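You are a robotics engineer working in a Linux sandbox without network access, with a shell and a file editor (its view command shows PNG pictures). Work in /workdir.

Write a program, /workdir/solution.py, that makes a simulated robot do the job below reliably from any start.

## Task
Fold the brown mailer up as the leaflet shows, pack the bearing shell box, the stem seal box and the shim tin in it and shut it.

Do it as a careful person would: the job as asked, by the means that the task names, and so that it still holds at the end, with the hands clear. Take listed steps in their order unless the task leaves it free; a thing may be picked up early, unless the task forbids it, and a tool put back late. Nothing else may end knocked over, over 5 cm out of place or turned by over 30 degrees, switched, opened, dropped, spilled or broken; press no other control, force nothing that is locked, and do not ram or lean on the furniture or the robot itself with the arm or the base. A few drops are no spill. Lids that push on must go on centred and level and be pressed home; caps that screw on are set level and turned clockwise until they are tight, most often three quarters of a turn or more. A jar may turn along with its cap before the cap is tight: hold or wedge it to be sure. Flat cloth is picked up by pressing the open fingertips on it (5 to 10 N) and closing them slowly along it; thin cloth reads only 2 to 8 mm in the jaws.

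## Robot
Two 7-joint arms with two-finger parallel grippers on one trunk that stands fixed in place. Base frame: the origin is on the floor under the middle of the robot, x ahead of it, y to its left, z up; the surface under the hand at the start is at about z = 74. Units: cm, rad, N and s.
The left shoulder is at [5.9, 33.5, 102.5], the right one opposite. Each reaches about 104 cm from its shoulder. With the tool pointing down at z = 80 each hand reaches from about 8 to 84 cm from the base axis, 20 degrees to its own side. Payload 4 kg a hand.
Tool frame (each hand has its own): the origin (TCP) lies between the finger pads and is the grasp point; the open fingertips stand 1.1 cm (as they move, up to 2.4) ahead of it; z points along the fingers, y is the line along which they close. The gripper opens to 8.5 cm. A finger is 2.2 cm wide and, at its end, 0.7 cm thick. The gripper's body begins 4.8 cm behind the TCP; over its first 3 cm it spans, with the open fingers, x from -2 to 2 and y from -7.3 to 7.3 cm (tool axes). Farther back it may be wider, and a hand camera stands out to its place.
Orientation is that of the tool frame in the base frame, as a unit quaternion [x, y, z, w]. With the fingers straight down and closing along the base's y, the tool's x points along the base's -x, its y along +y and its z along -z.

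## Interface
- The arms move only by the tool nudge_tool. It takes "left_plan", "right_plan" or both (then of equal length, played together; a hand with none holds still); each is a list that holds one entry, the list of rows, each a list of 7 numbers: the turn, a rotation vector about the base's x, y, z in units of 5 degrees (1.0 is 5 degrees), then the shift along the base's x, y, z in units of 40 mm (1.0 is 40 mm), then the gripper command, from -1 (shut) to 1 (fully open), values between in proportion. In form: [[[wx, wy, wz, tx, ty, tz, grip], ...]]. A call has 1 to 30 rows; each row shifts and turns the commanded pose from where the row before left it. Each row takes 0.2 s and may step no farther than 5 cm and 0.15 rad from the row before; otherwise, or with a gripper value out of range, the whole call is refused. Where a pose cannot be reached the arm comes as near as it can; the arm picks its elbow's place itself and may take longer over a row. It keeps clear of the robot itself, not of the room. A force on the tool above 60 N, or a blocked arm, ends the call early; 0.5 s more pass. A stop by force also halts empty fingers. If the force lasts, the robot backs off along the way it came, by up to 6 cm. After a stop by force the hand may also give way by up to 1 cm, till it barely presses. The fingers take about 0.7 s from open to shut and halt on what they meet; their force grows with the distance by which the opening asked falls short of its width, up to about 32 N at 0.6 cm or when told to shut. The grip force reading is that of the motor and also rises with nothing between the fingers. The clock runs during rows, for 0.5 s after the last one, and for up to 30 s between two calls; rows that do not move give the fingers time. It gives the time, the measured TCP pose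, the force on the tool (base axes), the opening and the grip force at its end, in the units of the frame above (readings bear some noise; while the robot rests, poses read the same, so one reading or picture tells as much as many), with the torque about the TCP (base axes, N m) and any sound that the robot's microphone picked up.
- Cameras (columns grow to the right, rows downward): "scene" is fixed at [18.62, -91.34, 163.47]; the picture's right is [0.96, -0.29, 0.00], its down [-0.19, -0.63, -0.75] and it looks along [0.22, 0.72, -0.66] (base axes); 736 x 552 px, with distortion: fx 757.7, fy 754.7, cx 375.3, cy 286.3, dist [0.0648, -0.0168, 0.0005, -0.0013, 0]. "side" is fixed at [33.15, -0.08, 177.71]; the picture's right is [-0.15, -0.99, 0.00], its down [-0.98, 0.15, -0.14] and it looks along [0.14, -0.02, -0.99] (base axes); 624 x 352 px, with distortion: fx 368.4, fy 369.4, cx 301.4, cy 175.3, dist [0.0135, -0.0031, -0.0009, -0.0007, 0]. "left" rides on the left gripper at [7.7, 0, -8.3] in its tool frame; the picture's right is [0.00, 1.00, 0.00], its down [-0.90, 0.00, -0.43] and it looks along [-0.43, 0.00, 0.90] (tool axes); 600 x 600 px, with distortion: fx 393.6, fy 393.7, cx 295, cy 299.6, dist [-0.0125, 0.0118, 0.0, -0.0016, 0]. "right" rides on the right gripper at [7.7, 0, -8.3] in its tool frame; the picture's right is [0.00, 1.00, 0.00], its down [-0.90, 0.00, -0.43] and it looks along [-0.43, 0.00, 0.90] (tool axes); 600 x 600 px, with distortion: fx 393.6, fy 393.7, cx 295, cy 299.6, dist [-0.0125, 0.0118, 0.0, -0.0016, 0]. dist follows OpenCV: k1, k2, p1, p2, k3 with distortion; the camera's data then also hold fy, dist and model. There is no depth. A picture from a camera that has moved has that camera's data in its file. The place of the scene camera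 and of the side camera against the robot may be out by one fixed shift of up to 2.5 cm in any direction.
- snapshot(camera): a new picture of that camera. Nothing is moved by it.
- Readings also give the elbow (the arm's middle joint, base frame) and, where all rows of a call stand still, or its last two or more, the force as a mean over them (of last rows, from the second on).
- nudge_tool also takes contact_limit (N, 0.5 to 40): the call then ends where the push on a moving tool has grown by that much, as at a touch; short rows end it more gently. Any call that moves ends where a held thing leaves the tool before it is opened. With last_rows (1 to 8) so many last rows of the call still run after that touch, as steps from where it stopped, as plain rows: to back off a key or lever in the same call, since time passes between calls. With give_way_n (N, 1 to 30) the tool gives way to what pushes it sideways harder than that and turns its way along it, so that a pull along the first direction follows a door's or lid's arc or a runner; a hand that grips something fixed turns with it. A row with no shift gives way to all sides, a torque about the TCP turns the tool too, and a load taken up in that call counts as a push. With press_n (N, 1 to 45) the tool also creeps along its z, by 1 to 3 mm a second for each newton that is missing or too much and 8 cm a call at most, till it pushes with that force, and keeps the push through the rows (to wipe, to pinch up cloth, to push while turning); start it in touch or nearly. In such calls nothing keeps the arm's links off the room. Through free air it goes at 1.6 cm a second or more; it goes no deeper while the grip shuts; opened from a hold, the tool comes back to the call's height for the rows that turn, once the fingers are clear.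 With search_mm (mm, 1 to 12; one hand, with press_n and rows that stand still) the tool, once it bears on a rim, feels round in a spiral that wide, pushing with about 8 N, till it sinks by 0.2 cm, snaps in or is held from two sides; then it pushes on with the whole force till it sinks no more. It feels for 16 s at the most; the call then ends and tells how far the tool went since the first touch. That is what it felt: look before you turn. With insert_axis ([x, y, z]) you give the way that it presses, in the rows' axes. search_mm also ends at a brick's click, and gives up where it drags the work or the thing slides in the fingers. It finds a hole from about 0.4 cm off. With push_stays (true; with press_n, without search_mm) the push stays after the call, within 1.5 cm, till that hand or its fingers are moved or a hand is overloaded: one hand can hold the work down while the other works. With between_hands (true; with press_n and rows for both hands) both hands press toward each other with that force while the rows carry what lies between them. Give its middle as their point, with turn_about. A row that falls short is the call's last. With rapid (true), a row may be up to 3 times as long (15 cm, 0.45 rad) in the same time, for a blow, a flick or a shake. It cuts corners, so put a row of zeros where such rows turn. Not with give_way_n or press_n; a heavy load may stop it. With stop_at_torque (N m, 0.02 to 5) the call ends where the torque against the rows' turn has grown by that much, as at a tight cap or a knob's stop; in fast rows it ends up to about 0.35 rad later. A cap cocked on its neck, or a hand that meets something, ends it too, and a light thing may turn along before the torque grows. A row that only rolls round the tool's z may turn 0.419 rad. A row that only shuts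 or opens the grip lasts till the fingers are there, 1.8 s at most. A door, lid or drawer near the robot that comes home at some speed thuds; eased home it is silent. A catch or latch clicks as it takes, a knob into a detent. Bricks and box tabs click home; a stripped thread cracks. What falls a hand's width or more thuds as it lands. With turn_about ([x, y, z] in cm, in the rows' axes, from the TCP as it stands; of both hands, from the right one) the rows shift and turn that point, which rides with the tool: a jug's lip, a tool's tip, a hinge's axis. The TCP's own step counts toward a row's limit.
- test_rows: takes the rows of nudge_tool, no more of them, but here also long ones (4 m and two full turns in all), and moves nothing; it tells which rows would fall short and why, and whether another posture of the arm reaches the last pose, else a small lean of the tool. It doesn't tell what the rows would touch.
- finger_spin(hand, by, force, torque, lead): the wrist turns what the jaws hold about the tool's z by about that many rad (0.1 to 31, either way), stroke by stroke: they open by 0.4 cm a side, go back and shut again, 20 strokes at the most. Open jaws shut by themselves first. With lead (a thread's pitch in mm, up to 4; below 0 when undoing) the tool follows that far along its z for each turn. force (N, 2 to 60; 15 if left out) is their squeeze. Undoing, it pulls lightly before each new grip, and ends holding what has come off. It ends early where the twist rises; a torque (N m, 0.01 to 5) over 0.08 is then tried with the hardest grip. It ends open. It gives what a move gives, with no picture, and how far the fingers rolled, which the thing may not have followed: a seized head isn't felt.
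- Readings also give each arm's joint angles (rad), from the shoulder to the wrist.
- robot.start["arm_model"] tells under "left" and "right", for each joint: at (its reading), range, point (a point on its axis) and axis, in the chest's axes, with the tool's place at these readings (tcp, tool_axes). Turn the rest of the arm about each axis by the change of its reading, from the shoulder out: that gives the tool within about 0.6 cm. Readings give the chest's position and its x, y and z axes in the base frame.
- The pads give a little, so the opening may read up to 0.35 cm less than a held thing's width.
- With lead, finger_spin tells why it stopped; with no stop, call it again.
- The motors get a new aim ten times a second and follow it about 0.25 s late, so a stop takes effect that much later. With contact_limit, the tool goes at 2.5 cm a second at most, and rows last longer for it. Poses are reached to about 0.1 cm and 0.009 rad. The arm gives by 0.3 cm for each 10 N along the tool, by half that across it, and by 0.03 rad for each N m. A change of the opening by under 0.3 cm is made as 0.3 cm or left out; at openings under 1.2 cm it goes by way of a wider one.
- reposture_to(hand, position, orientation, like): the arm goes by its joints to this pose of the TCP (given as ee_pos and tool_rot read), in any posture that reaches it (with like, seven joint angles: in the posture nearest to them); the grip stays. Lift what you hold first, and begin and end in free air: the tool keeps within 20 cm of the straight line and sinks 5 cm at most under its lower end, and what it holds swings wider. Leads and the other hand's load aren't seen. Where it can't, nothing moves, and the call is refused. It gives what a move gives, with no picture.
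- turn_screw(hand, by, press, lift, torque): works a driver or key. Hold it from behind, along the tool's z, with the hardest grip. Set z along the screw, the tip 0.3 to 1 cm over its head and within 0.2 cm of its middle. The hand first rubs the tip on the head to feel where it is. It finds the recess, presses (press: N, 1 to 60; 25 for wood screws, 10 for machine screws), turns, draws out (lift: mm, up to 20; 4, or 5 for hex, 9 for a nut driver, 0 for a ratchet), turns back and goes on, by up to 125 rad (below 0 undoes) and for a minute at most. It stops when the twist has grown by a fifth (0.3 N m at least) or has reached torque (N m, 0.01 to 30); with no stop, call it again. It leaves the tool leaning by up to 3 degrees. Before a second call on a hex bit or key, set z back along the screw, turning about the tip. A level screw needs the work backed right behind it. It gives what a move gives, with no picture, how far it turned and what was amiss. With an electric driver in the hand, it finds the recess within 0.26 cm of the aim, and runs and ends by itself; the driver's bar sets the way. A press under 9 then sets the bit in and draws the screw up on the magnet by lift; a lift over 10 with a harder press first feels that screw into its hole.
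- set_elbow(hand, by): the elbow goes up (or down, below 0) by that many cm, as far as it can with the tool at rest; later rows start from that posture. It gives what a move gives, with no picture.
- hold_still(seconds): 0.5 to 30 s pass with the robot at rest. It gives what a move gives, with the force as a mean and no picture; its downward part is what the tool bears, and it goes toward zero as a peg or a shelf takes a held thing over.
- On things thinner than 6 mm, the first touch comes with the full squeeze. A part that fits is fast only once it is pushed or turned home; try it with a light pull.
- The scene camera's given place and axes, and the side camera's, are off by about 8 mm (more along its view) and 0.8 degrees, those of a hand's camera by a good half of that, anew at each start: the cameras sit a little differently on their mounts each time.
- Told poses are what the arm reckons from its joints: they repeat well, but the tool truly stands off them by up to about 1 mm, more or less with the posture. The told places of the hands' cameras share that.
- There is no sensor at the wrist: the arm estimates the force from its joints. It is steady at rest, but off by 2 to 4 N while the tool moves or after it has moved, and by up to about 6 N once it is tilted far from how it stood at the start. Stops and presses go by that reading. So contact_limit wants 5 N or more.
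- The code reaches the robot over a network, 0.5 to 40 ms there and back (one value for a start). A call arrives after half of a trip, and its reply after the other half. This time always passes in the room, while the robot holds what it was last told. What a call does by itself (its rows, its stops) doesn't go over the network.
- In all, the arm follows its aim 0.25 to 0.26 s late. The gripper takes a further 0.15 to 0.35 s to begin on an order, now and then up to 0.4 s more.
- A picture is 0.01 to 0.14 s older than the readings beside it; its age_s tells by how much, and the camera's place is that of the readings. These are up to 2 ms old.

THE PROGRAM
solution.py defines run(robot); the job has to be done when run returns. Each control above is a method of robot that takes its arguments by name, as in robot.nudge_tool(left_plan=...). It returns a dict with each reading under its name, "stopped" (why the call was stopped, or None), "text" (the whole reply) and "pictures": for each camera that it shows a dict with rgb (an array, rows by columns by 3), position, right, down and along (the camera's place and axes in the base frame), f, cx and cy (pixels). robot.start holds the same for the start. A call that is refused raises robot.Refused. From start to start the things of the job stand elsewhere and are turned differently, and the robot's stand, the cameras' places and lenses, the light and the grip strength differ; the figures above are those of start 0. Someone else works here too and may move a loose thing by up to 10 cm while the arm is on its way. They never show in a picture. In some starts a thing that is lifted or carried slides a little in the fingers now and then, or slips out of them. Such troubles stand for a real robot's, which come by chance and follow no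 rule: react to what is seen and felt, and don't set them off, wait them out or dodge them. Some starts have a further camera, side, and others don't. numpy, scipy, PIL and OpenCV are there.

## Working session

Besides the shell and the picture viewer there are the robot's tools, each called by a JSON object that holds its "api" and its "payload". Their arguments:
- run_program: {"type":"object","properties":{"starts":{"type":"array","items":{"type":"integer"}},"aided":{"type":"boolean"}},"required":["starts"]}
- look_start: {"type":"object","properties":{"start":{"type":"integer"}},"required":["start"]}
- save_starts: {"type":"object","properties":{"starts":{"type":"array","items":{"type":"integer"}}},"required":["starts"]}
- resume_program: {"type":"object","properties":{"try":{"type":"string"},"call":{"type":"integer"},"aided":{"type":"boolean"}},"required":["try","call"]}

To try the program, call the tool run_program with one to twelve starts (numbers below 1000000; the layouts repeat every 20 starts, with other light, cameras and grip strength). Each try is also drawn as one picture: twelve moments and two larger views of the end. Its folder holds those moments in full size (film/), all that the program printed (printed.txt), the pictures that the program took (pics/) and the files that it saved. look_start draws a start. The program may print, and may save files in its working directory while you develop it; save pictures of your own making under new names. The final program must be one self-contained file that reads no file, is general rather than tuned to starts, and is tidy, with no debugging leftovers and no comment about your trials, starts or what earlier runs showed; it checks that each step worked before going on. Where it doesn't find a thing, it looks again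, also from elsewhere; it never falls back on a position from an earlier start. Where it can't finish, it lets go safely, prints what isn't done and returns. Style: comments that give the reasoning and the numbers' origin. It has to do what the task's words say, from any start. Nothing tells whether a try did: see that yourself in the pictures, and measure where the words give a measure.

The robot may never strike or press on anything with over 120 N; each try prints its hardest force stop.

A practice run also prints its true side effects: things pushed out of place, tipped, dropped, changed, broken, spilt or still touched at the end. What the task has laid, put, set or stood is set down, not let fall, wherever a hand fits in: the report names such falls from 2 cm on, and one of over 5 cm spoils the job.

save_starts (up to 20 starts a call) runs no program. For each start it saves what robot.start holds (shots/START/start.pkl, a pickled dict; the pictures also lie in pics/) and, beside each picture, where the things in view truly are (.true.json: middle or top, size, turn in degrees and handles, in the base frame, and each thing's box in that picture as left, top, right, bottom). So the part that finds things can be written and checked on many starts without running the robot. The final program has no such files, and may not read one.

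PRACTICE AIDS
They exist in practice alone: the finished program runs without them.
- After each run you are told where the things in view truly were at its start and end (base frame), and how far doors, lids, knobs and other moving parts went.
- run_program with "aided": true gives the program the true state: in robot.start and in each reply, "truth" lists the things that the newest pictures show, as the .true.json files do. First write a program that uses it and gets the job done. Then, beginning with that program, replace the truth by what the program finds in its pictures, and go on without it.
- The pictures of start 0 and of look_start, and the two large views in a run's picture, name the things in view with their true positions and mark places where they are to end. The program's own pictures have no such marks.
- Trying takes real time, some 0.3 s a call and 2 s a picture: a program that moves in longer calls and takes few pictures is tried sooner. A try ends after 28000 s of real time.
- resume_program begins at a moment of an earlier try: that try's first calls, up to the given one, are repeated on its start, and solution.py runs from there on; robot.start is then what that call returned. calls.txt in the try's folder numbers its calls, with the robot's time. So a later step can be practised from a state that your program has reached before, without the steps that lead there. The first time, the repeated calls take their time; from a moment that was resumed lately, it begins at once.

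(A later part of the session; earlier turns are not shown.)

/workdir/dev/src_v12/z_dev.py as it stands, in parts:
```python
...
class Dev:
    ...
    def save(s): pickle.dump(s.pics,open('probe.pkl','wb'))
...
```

```bash
cd /workdir; md5sum solution.py; wc -l solution.py; ls runs | tail -15; ls runs/102_start7005 runs/102_start7005/pics | head -100; ls dev
```

```text
7b0863831e297b072bb90985476e08d9  solution.py
1605 solution.py
099_start548
099_start555
099_start560
100_start512
101_start512
102_start7000
102_start7001
102_start7002
102_start7003
102_start7004
102_start7005
102_start7006
102_start7007
102_start7008
102_start7009
runs/102_start7005:
calls.txt
film
film.png
pics
printed.txt
solution.py

runs/102_start7005/pics:
000_left.json
000_left.png
000_right.json
000_right.png
000_scene.json
000_scene.png
000_side.json
000_side.png
005_left.json
005_left.png
006_right.json
006_right.png
008_left.json
008_left.png
009_right.json
009_right.png
012_left.json
012_left.png
013_right.json
013_right.png
015_left.json
015_left.png
016_right.json
016_right.png
021_left.json
021_left.png
027_left.json
027_left.png
028_right.json
028_right.png
033_left.json
033_left.png
047_left.json
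047_left.png
048_right.json
048_right.png
057_right.json
057_right.png
078_left.json
078_left.png
079_right.json
079_right.png
087_right.json
087_right.png
092_left.json
092_left.png
093_right.json
093_right.png
100_left.json
100_left.png
118_left.json
118_left.png
119_right.json
119_right.png
127_right.json
127_right.png
143_left.json
143_left.png
144_right.json
144_right.png
152_left.json
152_left.png
164_left.json
164_left.png
165_right.json
165_right.png
171_right.json
171_right.png
183_left.json
183_left.png
184_right.json
184_right.png
191_left.json
191_left.png
221_left.json
221_left.png
222_right.json
222_right.png
228_right.json
228_right.png
246_left.json
246_left.png
247_right.json
247_right.png
249_right.json
249_right.png
251_right.json
251_right.png
257_right.json
257_right.png
259_right.json
a.png
again.py
b.png
b_sight_stub.py
c_job_v1.py
c_job_v2.py
c_job_v3.py
c_job_v4.py
c_job_v5.py
c_job_v6.py
c_job_v7.py
cams.py
cand.py
common.py
drop.py
dry.py
dry0.txt
dry1.txt
dry2.py
dry3.py
edge.py
final.sh
fuzz.py
grip.py
kin.py
lay.py
lib0.py
lib1.py
log.sh
mk.sh
off.py
ortho.py
replay.py
scenes0.png
scenes1.png
sh2.py
sheet.py
src_v10
src_v11
src_v12
src_v8
src_v9
st.py
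sum.sh
summ.py
t1.py
top.py
top2.py
wpix.pkl
wplot.py
wset.pkl
wset.py
wstat.py
wtest.py
wtrue.pkl
wtry.py
```

```bash
cd /workdir; cat dev/sheet.py; cat runs/102_start7005/printed.txt; ls runs/102_start7005/pics/*.png | tail -22; ls runs/102_start7005/film; cat runs/102_start7006/printed.txt
```

```text
import sys,glob,pickle,os
from PIL import Image,ImageDraw
run=sorted(glob.glob('/workdir/runs/*'))[-1]
d=pickle.load(open(run+'/probe.pkl','rb'))
names=sys.argv[1:] or list(d)
n=len(names);c=min(n,3) if n!=4 else 2;S=600
W=Image.new('RGB',(S*c,S*((n+c-1)//c)))
for i,k in enumerate(names):
    im=Image.fromarray(d[k]['rgb'])
    if im.size==(600,600): im=im.rotate(180)
    im.thumbnail((S,S)); ImageDraw.Draw(im).text((5,5),k,fill=(255,255,0))
    W.paste(im,((i%c)*S,(i//c)*S))
W.save('/workdir/dev/a.png')
The mailer is folded, packed and shut.
runs/102_start7005/pics/287_left.png
runs/102_start7005/pics/290_right.png
runs/102_start7005/pics/291_left.png
runs/102_start7005/pics/298_left.png
runs/102_start7005/pics/300_left.png
runs/102_start7005/pics/301_right.png
runs/102_start7005/pics/303_right.png
runs/102_start7005/pics/306_right.png
runs/102_start7005/pics/310_right.png
runs/102_start7005/pics/313_left.png
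runs/102_start7005/pics/314_right.png
runs/102_start7005/pics/319_right.png
runs/102_start7005/pics/321_left.png
runs/102_start7005/pics/322_right.png
runs/102_start7005/pics/329_left.png
runs/102_start7005/pics/350_left.png
runs/102_start7005/pics/351_right.png
runs/102_start7005/pics/357_right.png
runs/102_start7005/pics/369_left.png
runs/102_start7005/pics/370_right.png
runs/102_start7005/pics/385_left.png
runs/102_start7005/pics/386_right.png
00_0s.png
01_41s.png
02_74s.png
03_107s.png
04_136s.png
05_174s.png
06_236s.png
07_299s.png
08_373s.png
09_464s.png
10_612s.png
11_729s.png
While packing the stem seal box: it has slid in the fingers.
While packing the stem seal box: the left hand lost what it held.
The mailer is folded, packed and shut.
```

```bash
cd /workdir; cat > dev/endsheet.py <<'E'
import sys,glob,os
from PIL import Image,ImageDraw
# usage: endsheet.py out.png cols size file...
out,c,S=sys.argv[1],int(sys.argv[2]),int(sys.argv[3]); fs=sys.argv[4:]
n=len(fs)
W=Image.new('RGB',(S*c,S*((n+c-1)//c)))
for i,f in enumerate(fs):
    im=Image.open(f).convert('RGB')
    if im.size==(600,600): im=im.rotate(180)
    im.thumbnail((S,S)); ImageDraw.Draw(im).text((5,5),f.split('start')[-1],fill=(255,255,0))
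    W.paste(im,((i%c)*S,(i//c)*S))
W.save(out)
E
python3 dev/endsheet.py dev/a.png 4 400 runs/102_start7005/pics/{291_left,298_left,300_left,301_right,310_right,313_left,314_right,321_left,322_right,329_left,350_left,351_right}.png
python3 dev/endsheet.py dev/b.png 4 400 $(for r in runs/102_start*; do ls $r/pics/*_right.png | tail -1; done)
```

```text
(no output)
```

View /workdir/dev/a.png

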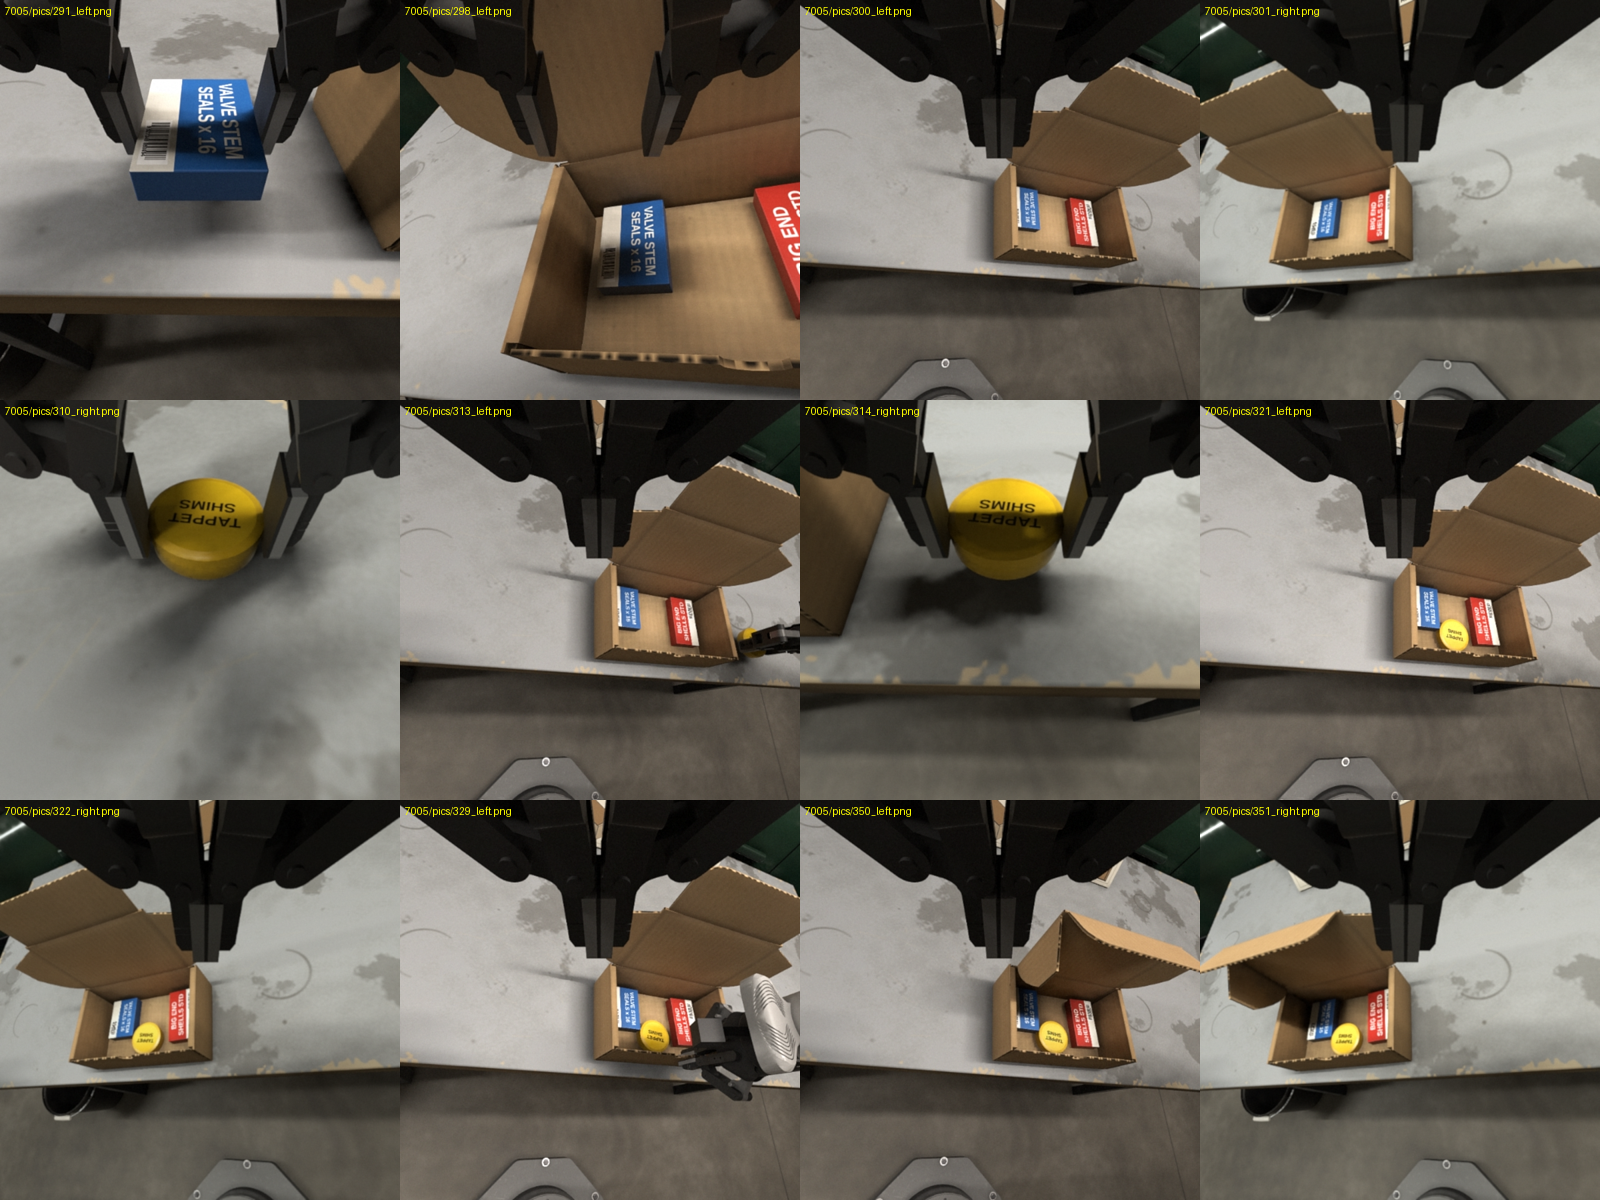

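View /workdir/dev/b.png

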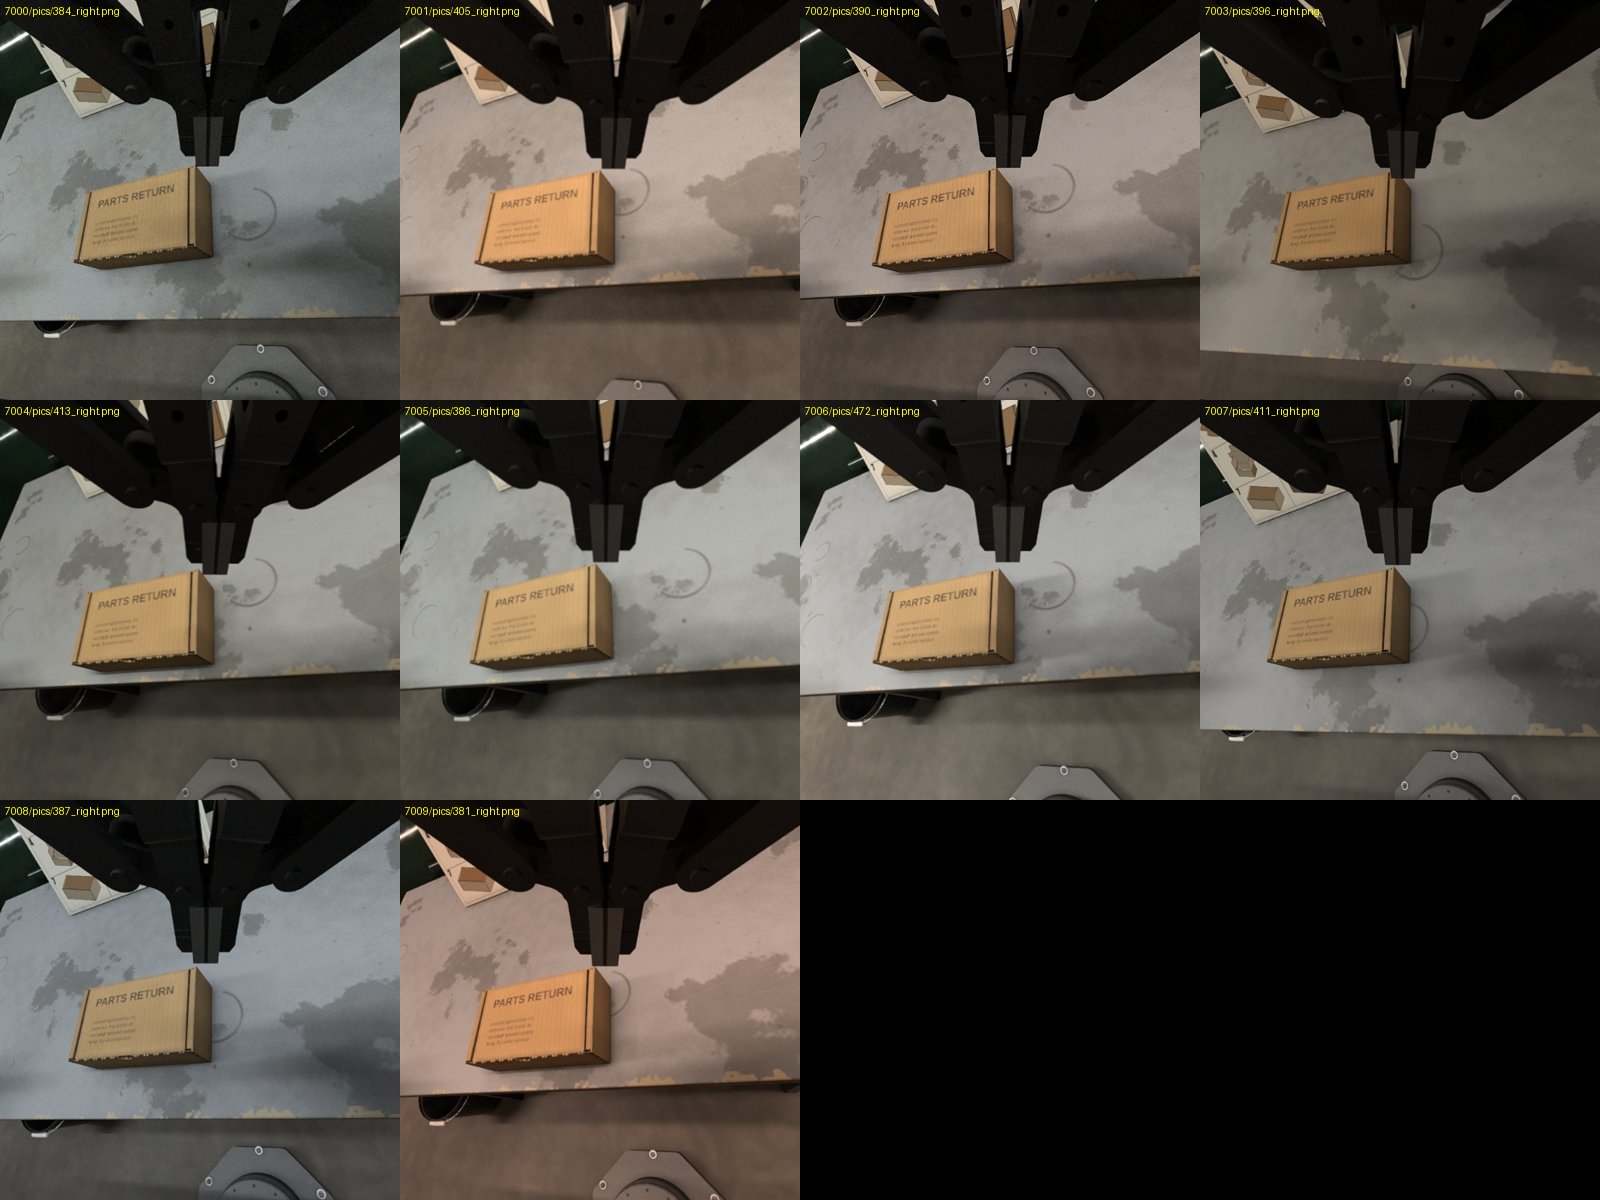

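{"api": "run_program", "payload": {"starts": [7010,7011,7012,7013,7014,7015,7016,7017,7018,7019]}}

```text
start 7010: the program ran to its end; ended at 805 s after 390 calls; force stops 0; side effects: none; picture: runs/103_start7010/film.png
truly, at the start (base frame, cm): brown mailer middle [37.9, -15.1, 74.1], turned -75.0 degrees; bearing shell box middle [43.6, -42.1, 74.8], turned 7.0 degrees; brown mailer inside top [38.2, -15.0, 74.3], turned -75.0 degrees; stem seal box middle [53.8, 16.7, 74.8], turned -77.0 degrees; shim tin middle [32.9, -41.0, 74.8], turned 71.0 degrees; brown mailer left outer wall middle [34.3, -1.8, 74.1], turned to 0.0 degrees (shut 90.0, open 0.0); brown mailer left wall top middle [33.3, 1.9, 74.1], turned to 0.0 degrees (shut 90.0, open 0.0); brown mailer left back ear middle [43.7, -0.3, 74.1], turned to 0.0 degrees (shut 90.0, open 0.0); brown mailer left inner wall middle [32.3, 5.5, 74.1], turned to 0.0 degrees (shut 90.0, open 0.0); brown mailer left front ear middle [25.4, -5.2, 74.1], turned to -0.0 degrees (shut 90.0, open 0.0); brown mailer back wall middle [47.1, -12.6, 74.1], turned to 0.0 degrees (shut 90.0, open 0.0); brown mailer left lid wing middle [53.2, 1.3, 74.1], turned to 0.0 degrees (shut 90.0, open 0.0); brown mailer front wall middle [28.6, -17.6, 74.1], turned to 0.0 degrees (shut 90.0, open 0.0); brown mailer right inner wall middle [43.4, -35.7, 74.1], turned to 0.0 degrees (shut 90.0, open 0.0); brown mailer lid middle [56.2, -10.1, 74.1], turned to -0.0 degrees (shut 90.0, open 0.0); brown mailer right wall top middle [42.4, -32.1, 74.1], turned to 0.0 degrees (shut 90.0, open 0.0)
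truly, at the end (base frame, cm): brown mailer middle [44.4, -8.4, 74.1], turned -90.0 degrees; bearing shell box middle [45.9, -14.4, 75.1], turned -176.0 degrees; brown mailer inside top [44.8, -8.4, 74.3], turned -90.0 degrees; shim tin middle [42.3, -7.9, 75.1], turned 176.0 degrees; brown mailer right wall top middle [44.3, -18.4, 81.1], turned to 89.6 degrees (shut 90.0, open 0.0); brown mailer left wall top middle [44.5, 1.6, 81.1], turned to 84.6 degrees (shut 90.0, open 0.0); brown mailer right front ear middle [40.9, -18.4, 77.5], turned to 89.5 degrees (shut 90.0, open 0.0); brown mailer left front ear middle [41.0, 1.7, 77.5], turned to 89.5 degrees (shut 90.0, open 0.0); brown mailer right lid wing middle [44.4, -17.5, 78.4], turned to 91.9 degrees (shut 90.0, open 0.0); brown mailer left lid wing middle [44.5, 0.8, 78.4], turned to 90.4 degrees (shut 90.0, open 0.0); brown mailer right outer wall middle [44.3, -18.7, 77.6], turned to 89.6 degrees (shut 90.0, open 0.0); brown mailer left outer wall middle [44.5, 2.0, 77.6], turned to 89.6 degrees (shut 90.0, open 0.0); brown mailer right inner wall middle [44.3, -18.0, 77.7], turned to 89.8 degrees (shut 90.0, open 0.0); brown mailer left inner wall middle [44.5, 1.3, 77.7], turned to 94.8 degrees (shut 90.0, open 0.0); brown mailer right back ear middle [47.7, -18.4, 77.4], turned to 89.6 degrees (shut 90.0, open 0.0); brown mailer left back ear middle [47.8, 1.6, 77.4], turned to 89.6 degrees (shut 90.0, open 0.0)
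truly, parts that move: brown mailer left outer wall turns from 90 (shut) to 0 (open) degrees: 0 at the start, 0 to 90.4 on the way, 89.6 at the end; brown mailer left wall top turns from 90 (shut) to 0 (open) degrees: 0 at the start, 0 to 88.9 on the way, 84.6 at the end; brown mailer left back ear turns from 90 (shut) to 0 (open) degrees: 0 at the start, -17.7 to 145.8 on the way, 89.6 at the end; brown mailer left inner wall turns from 90 (shut) to 0 (open) degrees: 0 at the start, 0 to 110.5 on the way, 94.8 at the end; brown mailer left front ear turns from 90 (shut) to 0 (open) degrees: -0 at the start, -10.8 to 148.2 on the way, 89.5 at the end; brown mailer back wall turns from 90 (shut) to 0 (open) degrees: 0 at the start, -0.1 to 150.4 on the way, 91 at the end; brown mailer left lid wing turns from 90 (shut) to 0 (open) degrees: 0 at the start, -9.6 to 155.9 on the way, 90.4 at the end; brown mailer front wall turns from 90 (shut) to 0 (open) degrees: 0 at the start, 0 to 140.2 on the way, 89.3 at the end
The mailer is folded, packed and shut.

start 7011: the program ran to its end; ended at 743 s after 352 calls; force stops 0; side effects: none; picture: runs/103_start7011/film.png
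truly, at the start (base frame, cm): brown mailer middle [42.0, -12.3, 74.1], turned -69.0 degrees; bearing shell box middle [62.9, -30.6, 74.8], turned 147.0 degrees; brown mailer inside top [42.4, -12.2, 74.3], turned -69.0 degrees; stem seal box middle [51.9, 23.5, 74.8], turned 111.0 degrees; shim tin middle [58.3, -40.0, 74.8], turned -162.0 degrees; brown mailer right inner wall middle [49.8, -32.2, 74.1], turned to 0.0 degrees (shut 90.0, open 0.0); brown mailer right wall top middle [48.4, -28.7, 74.1], turned to 0.0 degrees (shut 90.0, open 0.0); brown mailer right outer wall middle [47.0, -25.2, 74.1], turned to 0.0 degrees (shut 90.0, open 0.0); brown mailer left back ear middle [46.2, 3.0, 74.1], turned to 0.0 degrees (shut 90.0, open 0.0); brown mailer right front ear middle [37.8, -27.7, 74.1], turned to -0.0 degrees (shut 90.0, open 0.0); brown mailer right back ear middle [55.5, -20.8, 74.1], turned to 0.0 degrees (shut 90.0, open 0.0); brown mailer left wall top middle [35.6, 4.1, 74.1], turned to 0.0 degrees (shut 90.0, open 0.0); brown mailer left inner wall middle [34.2, 7.5, 74.1], turned to 0.0 degrees (shut 90.0, open 0.0); brown mailer left lid wing middle [55.5, 5.6, 74.1], turned to 0.0 degrees (shut 90.0, open 0.0); brown mailer left outer wall middle [37.0, 0.5, 74.1], turned to 0.0 degrees (shut 90.0, open 0.0); brown mailer back wall middle [51.0, -8.8, 74.1], turned to -0.0 degrees (shut 90.0, open 0.0)
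truly, at the end (base frame, cm): brown mailer middle [45.1, -8.0, 74.1], turned -90.0 degrees; bearing shell box middle [46.3, -12.9, 75.1], turned -180.0 degrees; brown mailer inside top [45.5, -8.0, 74.3], turned -90.0 degrees; stem seal box middle [47.4, -2.4, 75.1], turned 0.0 degrees; shim tin middle [42.9, -7.8, 75.1], turned -135.0 degrees; brown mailer right wall top middle [45.1, -18.1, 81.0], turned to 92.2 degrees (shut 90.0, open 0.0); brown mailer left wall top middle [45.1, 2.0, 81.1], turned to 88.7 degrees (shut 90.0, open 0.0); brown mailer right front ear middle [41.7, -18.1, 77.5], turned to 89.5 degrees (shut 90.0, open 0.0); brown mailer right lid wing middle [45.1, -17.1, 78.4], turned to 92.6 degrees (shut 90.0, open 0.0); brown mailer left front ear middle [41.7, 2.0, 77.5], turned to 89.5 degrees (shut 90.0, open 0.0); brown mailer right outer wall middle [45.1, -18.4, 77.6], turned to 89.6 degrees (shut 90.0, open 0.0); brown mailer left lid wing middle [45.1, 1.1, 78.4], turned to 91.9 degrees (shut 90.0, open 0.0); brown mailer left outer wall middle [45.1, 2.3, 77.6], turned to 89.6 degrees (shut 90.0, open 0.0); brown mailer right inner wall middle [45.1, -17.7, 77.6], turned to 87.2 degrees (shut 90.0, open 0.0); brown mailer left inner wall middle [45.1, 1.6, 77.7], turned to 90.7 degrees (shut 90.0, open 0.0); brown mailer right back ear middle [48.4, -18.0, 77.4], turned to 89.6 degrees (shut 90.0, open 0.0)
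truly, parts that move: brown mailer right inner wall turns from 90 (shut) to 0 (open) degrees: 0 at the start, 0 to 107 on the way, 87.2 at the end; brown mailer right wall top turns from 90 (shut) to 0 (open) degrees: 0 at the start, 0 to 99.9 on the way, 92.2 at the end; brown mailer right outer wall turns from 90 (shut) to 0 (open) degrees: 0 at the start, 0 to 90.4 on the way, 89.6 at the end; brown mailer left back ear turns from 90 (shut) to 0 (open) degrees: 0 at the start, -34.9 to 146.6 on the way, 89.6 at the end; brown mailer right front ear turns from 90 (shut) to 0 (open) degrees: -0 at the start, -10.7 to 156.6 on the way, 89.5 at the end; brown mailer right back ear turns from 90 (shut) to 0 (open) degrees: 0 at the start, -14.9 to 145.8 on the way, 89.6 at the end; brown mailer left wall top turns from 90 (shut) to 0 (open) degrees: 0 at the start, 0 to 95.1 on the way, 88.7 at the end; brown mailer left inner wall turns from 90 (shut) to 0 (open) degrees: 0 at the start, 0 to 109.4 on the way, 90.7 at the end
The mailer is folded, packed and shut.

start 7012: the program ran to its end; ended at 719 s after 337 calls; force stops 0; side effects: none; picture: runs/103_start7012/film.png
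truly, at the start (base frame, cm): brown mailer middle [44.9, -22.4, 74.1], turned -97.0 degrees; bearing shell box middle [54.2, -45.9, 74.8], turned -30.0 degrees; brown mailer inside top [45.3, -22.4, 74.3], turned -97.0 degrees; stem seal box middle [58.2, 20.9, 74.8], turned 17.0 degrees; shim tin middle [63.5, -44.2, 74.8], turned 5.0 degrees; brown mailer left front ear middle [37.2, -8.5, 74.1], turned to -0.0 degrees (shut 90.0, open 0.0); brown mailer left wall top middle [47.2, -4.9, 74.1], turned to 0.0 degrees (shut 90.0, open 0.0); brown mailer left inner wall middle [47.6, -1.2, 74.1], turned to 0.0 degrees (shut 90.0, open 0.0); brown mailer left outer wall middle [46.7, -8.7, 74.1], turned to 0.0 degrees (shut 90.0, open 0.0); brown mailer front wall middle [35.4, -21.2, 74.1], turned to 0.0 degrees (shut 90.0, open 0.0); brown mailer right inner wall middle [42.2, -43.5, 74.1], turned to 0.0 degrees (shut 90.0, open 0.0); brown mailer left back ear middle [55.9, -10.9, 74.1], turned to 0.0 degrees (shut 90.0, open 0.0); brown mailer right wall top middle [42.7, -39.8, 74.1], turned to 0.0 degrees (shut 90.0, open 0.0); brown mailer right back ear middle [52.7, -36.2, 74.1], turned to 0.0 degrees (shut 90.0, open 0.0); brown mailer right outer wall middle [43.2, -36.1, 74.1], turned to 0.0 degrees (shut 90.0, open 0.0); brown mailer right lid wing middle [62.4, -36.5, 74.1], turned to 0.0 degrees (shut 90.0, open 0.0)
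truly, at the end (base frame, cm): brown mailer middle [44.4, -7.8, 74.1], turned -90.0 degrees; bearing shell box middle [45.6, -13.8, 75.1], turned 3.0 degrees; brown mailer inside top [44.8, -7.8, 74.3], turned -90.0 degrees; stem seal box middle [46.7, -1.9, 75.1], turned -1.0 degrees; shim tin middle [42.3, -7.4, 75.1], turned 35.0 degrees; brown mailer right wall top middle [44.3, -17.8, 81.1], turned to 89.4 degrees (shut 90.0, open 0.0); brown mailer left wall top middle [44.4, 2.2, 81.1], turned to 89.9 degrees (shut 90.0, open 0.0); brown mailer left front ear middle [41.0, 2.2, 77.5], turned to 89.5 degrees (shut 90.0, open 0.0); brown mailer right front ear middle [40.9, -17.8, 77.5], turned to 89.5 degrees (shut 90.0, open 0.0); brown mailer left lid wing middle [44.4, 1.4, 78.4], turned to 91.2 degrees (shut 90.0, open 0.0); brown mailer right lid wing middle [44.3, -16.9, 78.4], turned to 92.4 degrees (shut 90.0, open 0.0); brown mailer left outer wall middle [44.4, 2.6, 77.6], turned to 89.6 degrees (shut 90.0, open 0.0); brown mailer right outer wall middle [44.3, -18.1, 77.6], turned to 89.6 degrees (shut 90.0, open 0.0); brown mailer right inner wall middle [44.3, -17.4, 77.7], turned to 90.0 degrees (shut 90.0, open 0.0); brown mailer left inner wall middle [44.4, 1.9, 77.7], turned to 89.5 degrees (shut 90.0, open 0.0); brown mailer right back ear middle [47.6, -17.8, 77.4], turned to 89.6 degrees (shut 90.0, open 0.0)
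truly, parts that move: brown mailer left front ear turns from 90 (shut) to 0 (open) degrees: -0 at the start, -10 to 148.8 on the way, 89.5 at the end; brown mailer left wall top turns from 90 (shut) to 0 (open) degrees: 0 at the start, 0 to 97.9 on the way, 89.9 at the end; brown mailer left inner wall turns from 90 (shut) to 0 (open) degrees: 0 at the start, 0 to 108.4 on the way, 89.5 at the end; brown mailer left outer wall turns from 90 (shut) to 0 (open) degrees: 0 at the start, 0 to 90.4 on the way, 89.6 at the end; brown mailer front wall turns from 90 (shut) to 0 (open) degrees: 0 at the start, 0 to 139.8 on the way, 89.2 at the end; brown mailer right inner wall turns from 90 (shut) to 0 (open) degrees: 0 at the start, 0 to 109.4 on the way, 90 at the end; brown mailer left back ear turns from 90 (shut) to 0 (open) degrees: 0 at the start, -18 to 146.7 on the way, 89.6 at the end; brown mailer right wall top turns from 90 (shut) to 0 (open) degrees: 0 at the start, 0 to 99.5 on the way, 89.4 at the end
The mailer is folded, packed and shut.

start 7013: the program ran to its end; ended at 700 s after 340 calls; force stops 0; side effects: none; picture: runs/103_start7013/film.png
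truly, at the start (base frame, cm): brown mailer middle [56.3, 6.7, 74.1], turned -99.0 degrees; bearing shell box middle [66.8, -29.2, 74.8], turned 166.0 degrees; brown mailer inside top [56.7, 6.7, 74.3], turned -99.0 degrees; stem seal box middle [72.5, 31.4, 74.8], turned -86.0 degrees; shim tin middle [56.4, -34.4, 74.8], turned -159.0 degrees; brown mailer right inner wall middle [53.1, -14.3, 74.1], turned to 0.0 degrees (shut 90.0, open 0.0); brown mailer right wall top middle [53.6, -10.6, 74.1], turned to 0.0 degrees (shut 90.0, open 0.0); brown mailer right outer wall middle [54.2, -6.9, 74.1], turned to 0.0 degrees (shut 90.0, open 0.0); brown mailer right front ear middle [45.0, -4.4, 74.1], turned to -0.0 degrees (shut 90.0, open 0.0); brown mailer front wall middle [46.8, 8.2, 74.1], turned to 0.0 degrees (shut 90.0, open 0.0); brown mailer left front ear middle [48.9, 20.8, 74.1], turned to -0.0 degrees (shut 90.0, open 0.0); brown mailer right back ear middle [63.7, -7.3, 74.1], turned to 0.0 degrees (shut 90.0, open 0.0); brown mailer left outer wall middle [58.4, 20.4, 74.1], turned to 0.0 degrees (shut 90.0, open 0.0); brown mailer left wall top middle [59.0, 24.1, 74.1], turned to 0.0 degrees (shut 90.0, open 0.0); brown mailer left inner wall middle [59.5, 27.8, 74.1], turned to 0.0 degrees (shut 90.0, open 0.0); brown mailer right lid wing middle [73.4, -7.8, 74.1], turned to 0.0 degrees (shut 90.0, open 0.0)
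truly, at the end (base frame, cm): brown mailer middle [48.9, 1.9, 74.1], turned -90.0 degrees; bearing shell box middle [50.3, -3.0, 75.1], turned 180.0 degrees; brown mailer inside top [49.3, 1.9, 74.3], turned -90.0 degrees; stem seal box middle [51.1, 7.6, 75.1], turned 179.0 degrees; brown mailer right wall top middle [48.9, -8.2, 81.1], turned to 88.6 degrees (shut 90.0, open 0.0); brown mailer left wall top middle [49.0, 11.9, 81.0], turned to 90.5 degrees (shut 90.0, open 0.0); brown mailer right front ear middle [45.4, -8.1, 77.5], turned to 89.5 degrees (shut 90.0, open 0.0); brown mailer left front ear middle [45.6, 11.9, 77.5], turned to 89.5 degrees (shut 90.0, open 0.0); brown mailer right lid wing middle [48.9, -7.2, 78.4], turned to 92.2 degrees (shut 90.0, open 0.0); brown mailer left lid wing middle [49.0, 11.0, 78.4], turned to 91.0 degrees (shut 90.0, open 0.0); brown mailer right outer wall middle [48.9, -8.5, 77.6], turned to 89.6 degrees (shut 90.0, open 0.0); brown mailer left outer wall middle [49.0, 12.2, 77.6], turned to 89.6 degrees (shut 90.0, open 0.0); brown mailer right inner wall middle [48.9, -7.8, 77.7], turned to 90.8 degrees (shut 90.0, open 0.0); brown mailer left inner wall middle [49.0, 11.5, 77.6], turned to 88.9 degrees (shut 90.0, open 0.0); brown mailer right back ear middle [52.2, -8.2, 77.4], turned to 89.6 degrees (shut 90.0, open 0.0); brown mailer left back ear middle [52.3, 11.9, 77.4], turned to 89.6 degrees (shut 90.0, open 0.0)
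truly, parts that move: brown mailer right inner wall turns from 90 (shut) to 0 (open) degrees: 0 at the start, 0 to 108.8 on the way, 90.8 at the end; brown mailer right wall top turns from 90 (shut) to 0 (open) degrees: 0 at the start, 0 to 99.3 on the way, 88.6 at the end; brown mailer right outer wall turns from 90 (shut) to 0 (open) degrees: 0 at the start, 0 to 90.4 on the way, 89.6 at the end; brown mailer right front ear turns from 90 (shut) to 0 (open) degrees: -0 at the start, -7.6 to 151.4 on the way, 89.5 at the end; brown mailer front wall turns from 90 (shut) to 0 (open) degrees: 0 at the start, 0 to 138.6 on the way, 89.2 at the end; brown mailer left front ear turns from 90 (shut) to 0 (open) degrees: -0 at the start, -7.6 to 153 on the way, 89.5 at the end; brown mailer right back ear turns from 90 (shut) to 0 (open) degrees: 0 at the start, -36.8 to 147.3 on the way, 89.6 at the end; brown mailer left outer wall turns from 90 (shut) to 0 (open) degrees: 0 at the start, 0 to 90.4 on the way, 89.6 at the end
The mailer is folded, packed and shut.

start 7014: the program ran to its end; ended at 702 s after 341 calls; force stops 0; side effects: none; picture: runs/103_start7014/film.png
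truly, at the start (base frame, cm): brown mailer middle [46.4, -3.1, 74.1], turned -99.0 degrees; bearing shell box middle [69.5, -24.4, 74.8], turned 64.0 degrees; brown mailer inside top [46.8, -3.2, 74.3], turned -99.0 degrees; stem seal box middle [70.6, 28.3, 74.8], turned -132.0 degrees; shim tin middle [73.0, -34.0, 74.8], turned -93.0 degrees; brown mailer left inner wall middle [49.7, 18.0, 74.1], turned to 0.0 degrees (shut 90.0, open 0.0); brown mailer left wall top middle [49.1, 14.3, 74.1], turned to 0.0 degrees (shut 90.0, open 0.0); brown mailer left outer wall middle [48.5, 10.5, 74.1], turned to 0.0 degrees (shut 90.0, open 0.0); brown mailer left back ear middle [57.7, 8.0, 74.1], turned to 0.0 degrees (shut 90.0, open 0.0); brown mailer left front ear middle [39.0, 11.0, 74.1], turned to -0.0 degrees (shut 90.0, open 0.0); brown mailer right inner wall middle [43.1, -24.2, 74.1], turned to 0.0 degrees (shut 90.0, open 0.0); brown mailer left lid wing middle [67.1, 5.6, 74.1], turned to 0.0 degrees (shut 90.0, open 0.0); brown mailer right wall top middle [43.7, -20.5, 74.1], turned to 0.0 degrees (shut 90.0, open 0.0); brown mailer right outer wall middle [44.2, -16.7, 74.1], turned to 0.0 degrees (shut 90.0, open 0.0); brown mailer back wall middle [55.9, -4.6, 74.1], turned to -0.0 degrees (shut 90.0, open 0.0); brown mailer right back ear middle [53.8, -17.2, 74.1], turned to 0.0 degrees (shut 90.0, open 0.0)
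truly, at the end (base frame, cm): brown mailer middle [44.9, -3.5, 74.1], turned -91.0 degrees; bearing shell box middle [46.2, -9.2, 75.1], turned 179.0 degrees; brown mailer inside top [45.3, -3.5, 74.3], turned -91.0 degrees; stem seal box middle [47.5, 2.2, 75.1], turned 179.0 degrees; shim tin middle [43.0, -3.0, 75.1], turned -75.0 degrees; brown mailer right wall top middle [44.7, -13.5, 81.1], turned to 90.3 degrees (shut 90.0, open 0.0); brown mailer left wall top middle [45.1, 6.5, 81.1], turned to 90.2 degrees (shut 90.0, open 0.0); brown mailer left front ear middle [41.7, 6.6, 77.5], turned to 89.5 degrees (shut 90.0, open 0.0); brown mailer right front ear middle [41.3, -13.4, 77.5], turned to 89.5 degrees (shut 90.0, open 0.0); brown mailer right lid wing middle [44.8, -12.6, 78.4], turned to 91.9 degrees (shut 90.0, open 0.0); brown mailer left lid wing middle [45.1, 5.6, 78.4], turned to 92.2 degrees (shut 90.0, open 0.0); brown mailer right outer wall middle [44.7, -13.8, 77.6], turned to 89.6 degrees (shut 90.0, open 0.0); brown mailer left outer wall middle [45.1, 6.9, 77.6], turned to 89.6 degrees (shut 90.0, open 0.0); brown mailer right inner wall middle [44.7, -13.1, 77.6], turned to 89.1 degrees (shut 90.0, open 0.0); brown mailer left inner wall middle [45.1, 6.2, 77.7], turned to 89.2 degrees (shut 90.0, open 0.0); brown mailer right back ear middle [48.1, -13.5, 77.4], turned to 89.6 degrees (shut 90.0, open 0.0)
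truly, parts that move: brown mailer left inner wall turns from 90 (shut) to 0 (open) degrees: 0 at the start, 0 to 109.2 on the way, 89.2 at the end; brown mailer left wall top turns from 90 (shut) to 0 (open) degrees: 0 at the start, 0 to 99 on the way, 90.2 at the end; brown mailer left outer wall turns from 90 (shut) to 0 (open) degrees: 0 at the start, 0 to 90.4 on the way, 89.6 at the end; brown mailer left back ear turns from 90 (shut) to 0 (open) degrees: 0 at the start, -18.9 to 150.5 on the way, 89.6 at the end; brown mailer left front ear turns from 90 (shut) to 0 (open) degrees: -0 at the start, -16.1 to 145.9 on the way, 89.5 at the end; brown mailer right inner wall turns from 90 (shut) to 0 (open) degrees: 0 at the start, 0 to 108.6 on the way, 89.1 at the end; brown mailer left lid wing turns from 90 (shut) to 0 (open) degrees: 0 at the start, -10.8 to 159.1 on the way, 92.2 at the end; brown mailer right wall top turns from 90 (shut) to 0 (open) degrees: 0 at the start, 0 to 99.7 on the way, 90.3 at the end
The mailer is folded, packed and shut.

start 7015: the program ran to its end; ended at 721 s after 344 calls; force stops 0; side effects: none; picture: runs/103_start7015/film.png
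truly, at the start (base frame, cm): brown mailer middle [54.3, -0.3, 74.1], turned -117.0 degrees; bearing shell box middle [70.1, -27.5, 74.8], turned -124.0 degrees; brown mailer inside top [54.6, -0.4, 74.3], turned -117.0 degrees; stem seal box middle [72.4, 27.7, 74.8], turned -139.0 degrees; shim tin middle [69.1, -37.9, 74.8], turned 11.0 degrees; brown mailer right inner wall middle [44.7, -19.3, 74.1], turned to 0.0 degrees (shut 90.0, open 0.0); brown mailer right wall top middle [46.4, -16.0, 74.1], turned to 0.0 degrees (shut 90.0, open 0.0); brown mailer right outer wall middle [48.1, -12.6, 74.1], turned to 0.0 degrees (shut 90.0, open 0.0); brown mailer right back ear middle [57.0, -15.9, 74.1], turned to 0.0 degrees (shut 90.0, open 0.0); brown mailer left front ear middle [51.5, 15.4, 74.1], turned to -0.0 degrees (shut 90.0, open 0.0); brown mailer right lid wing middle [66.1, -19.3, 74.1], turned to 0.0 degrees (shut 90.0, open 0.0); brown mailer right front ear middle [40.1, -7.5, 74.1], turned to -0.0 degrees (shut 90.0, open 0.0); brown mailer front wall middle [45.7, 4.0, 74.1], turned to 0.0 degrees (shut 90.0, open 0.0); brown mailer left outer wall middle [60.4, 12.1, 74.1], turned to 0.0 degrees (shut 90.0, open 0.0); brown mailer left wall top middle [62.1, 15.5, 74.1], turned to 0.0 degrees (shut 90.0, open 0.0); brown mailer back wall middle [62.9, -4.6, 74.1], turned to -0.0 degrees (shut 90.0, open 0.0)
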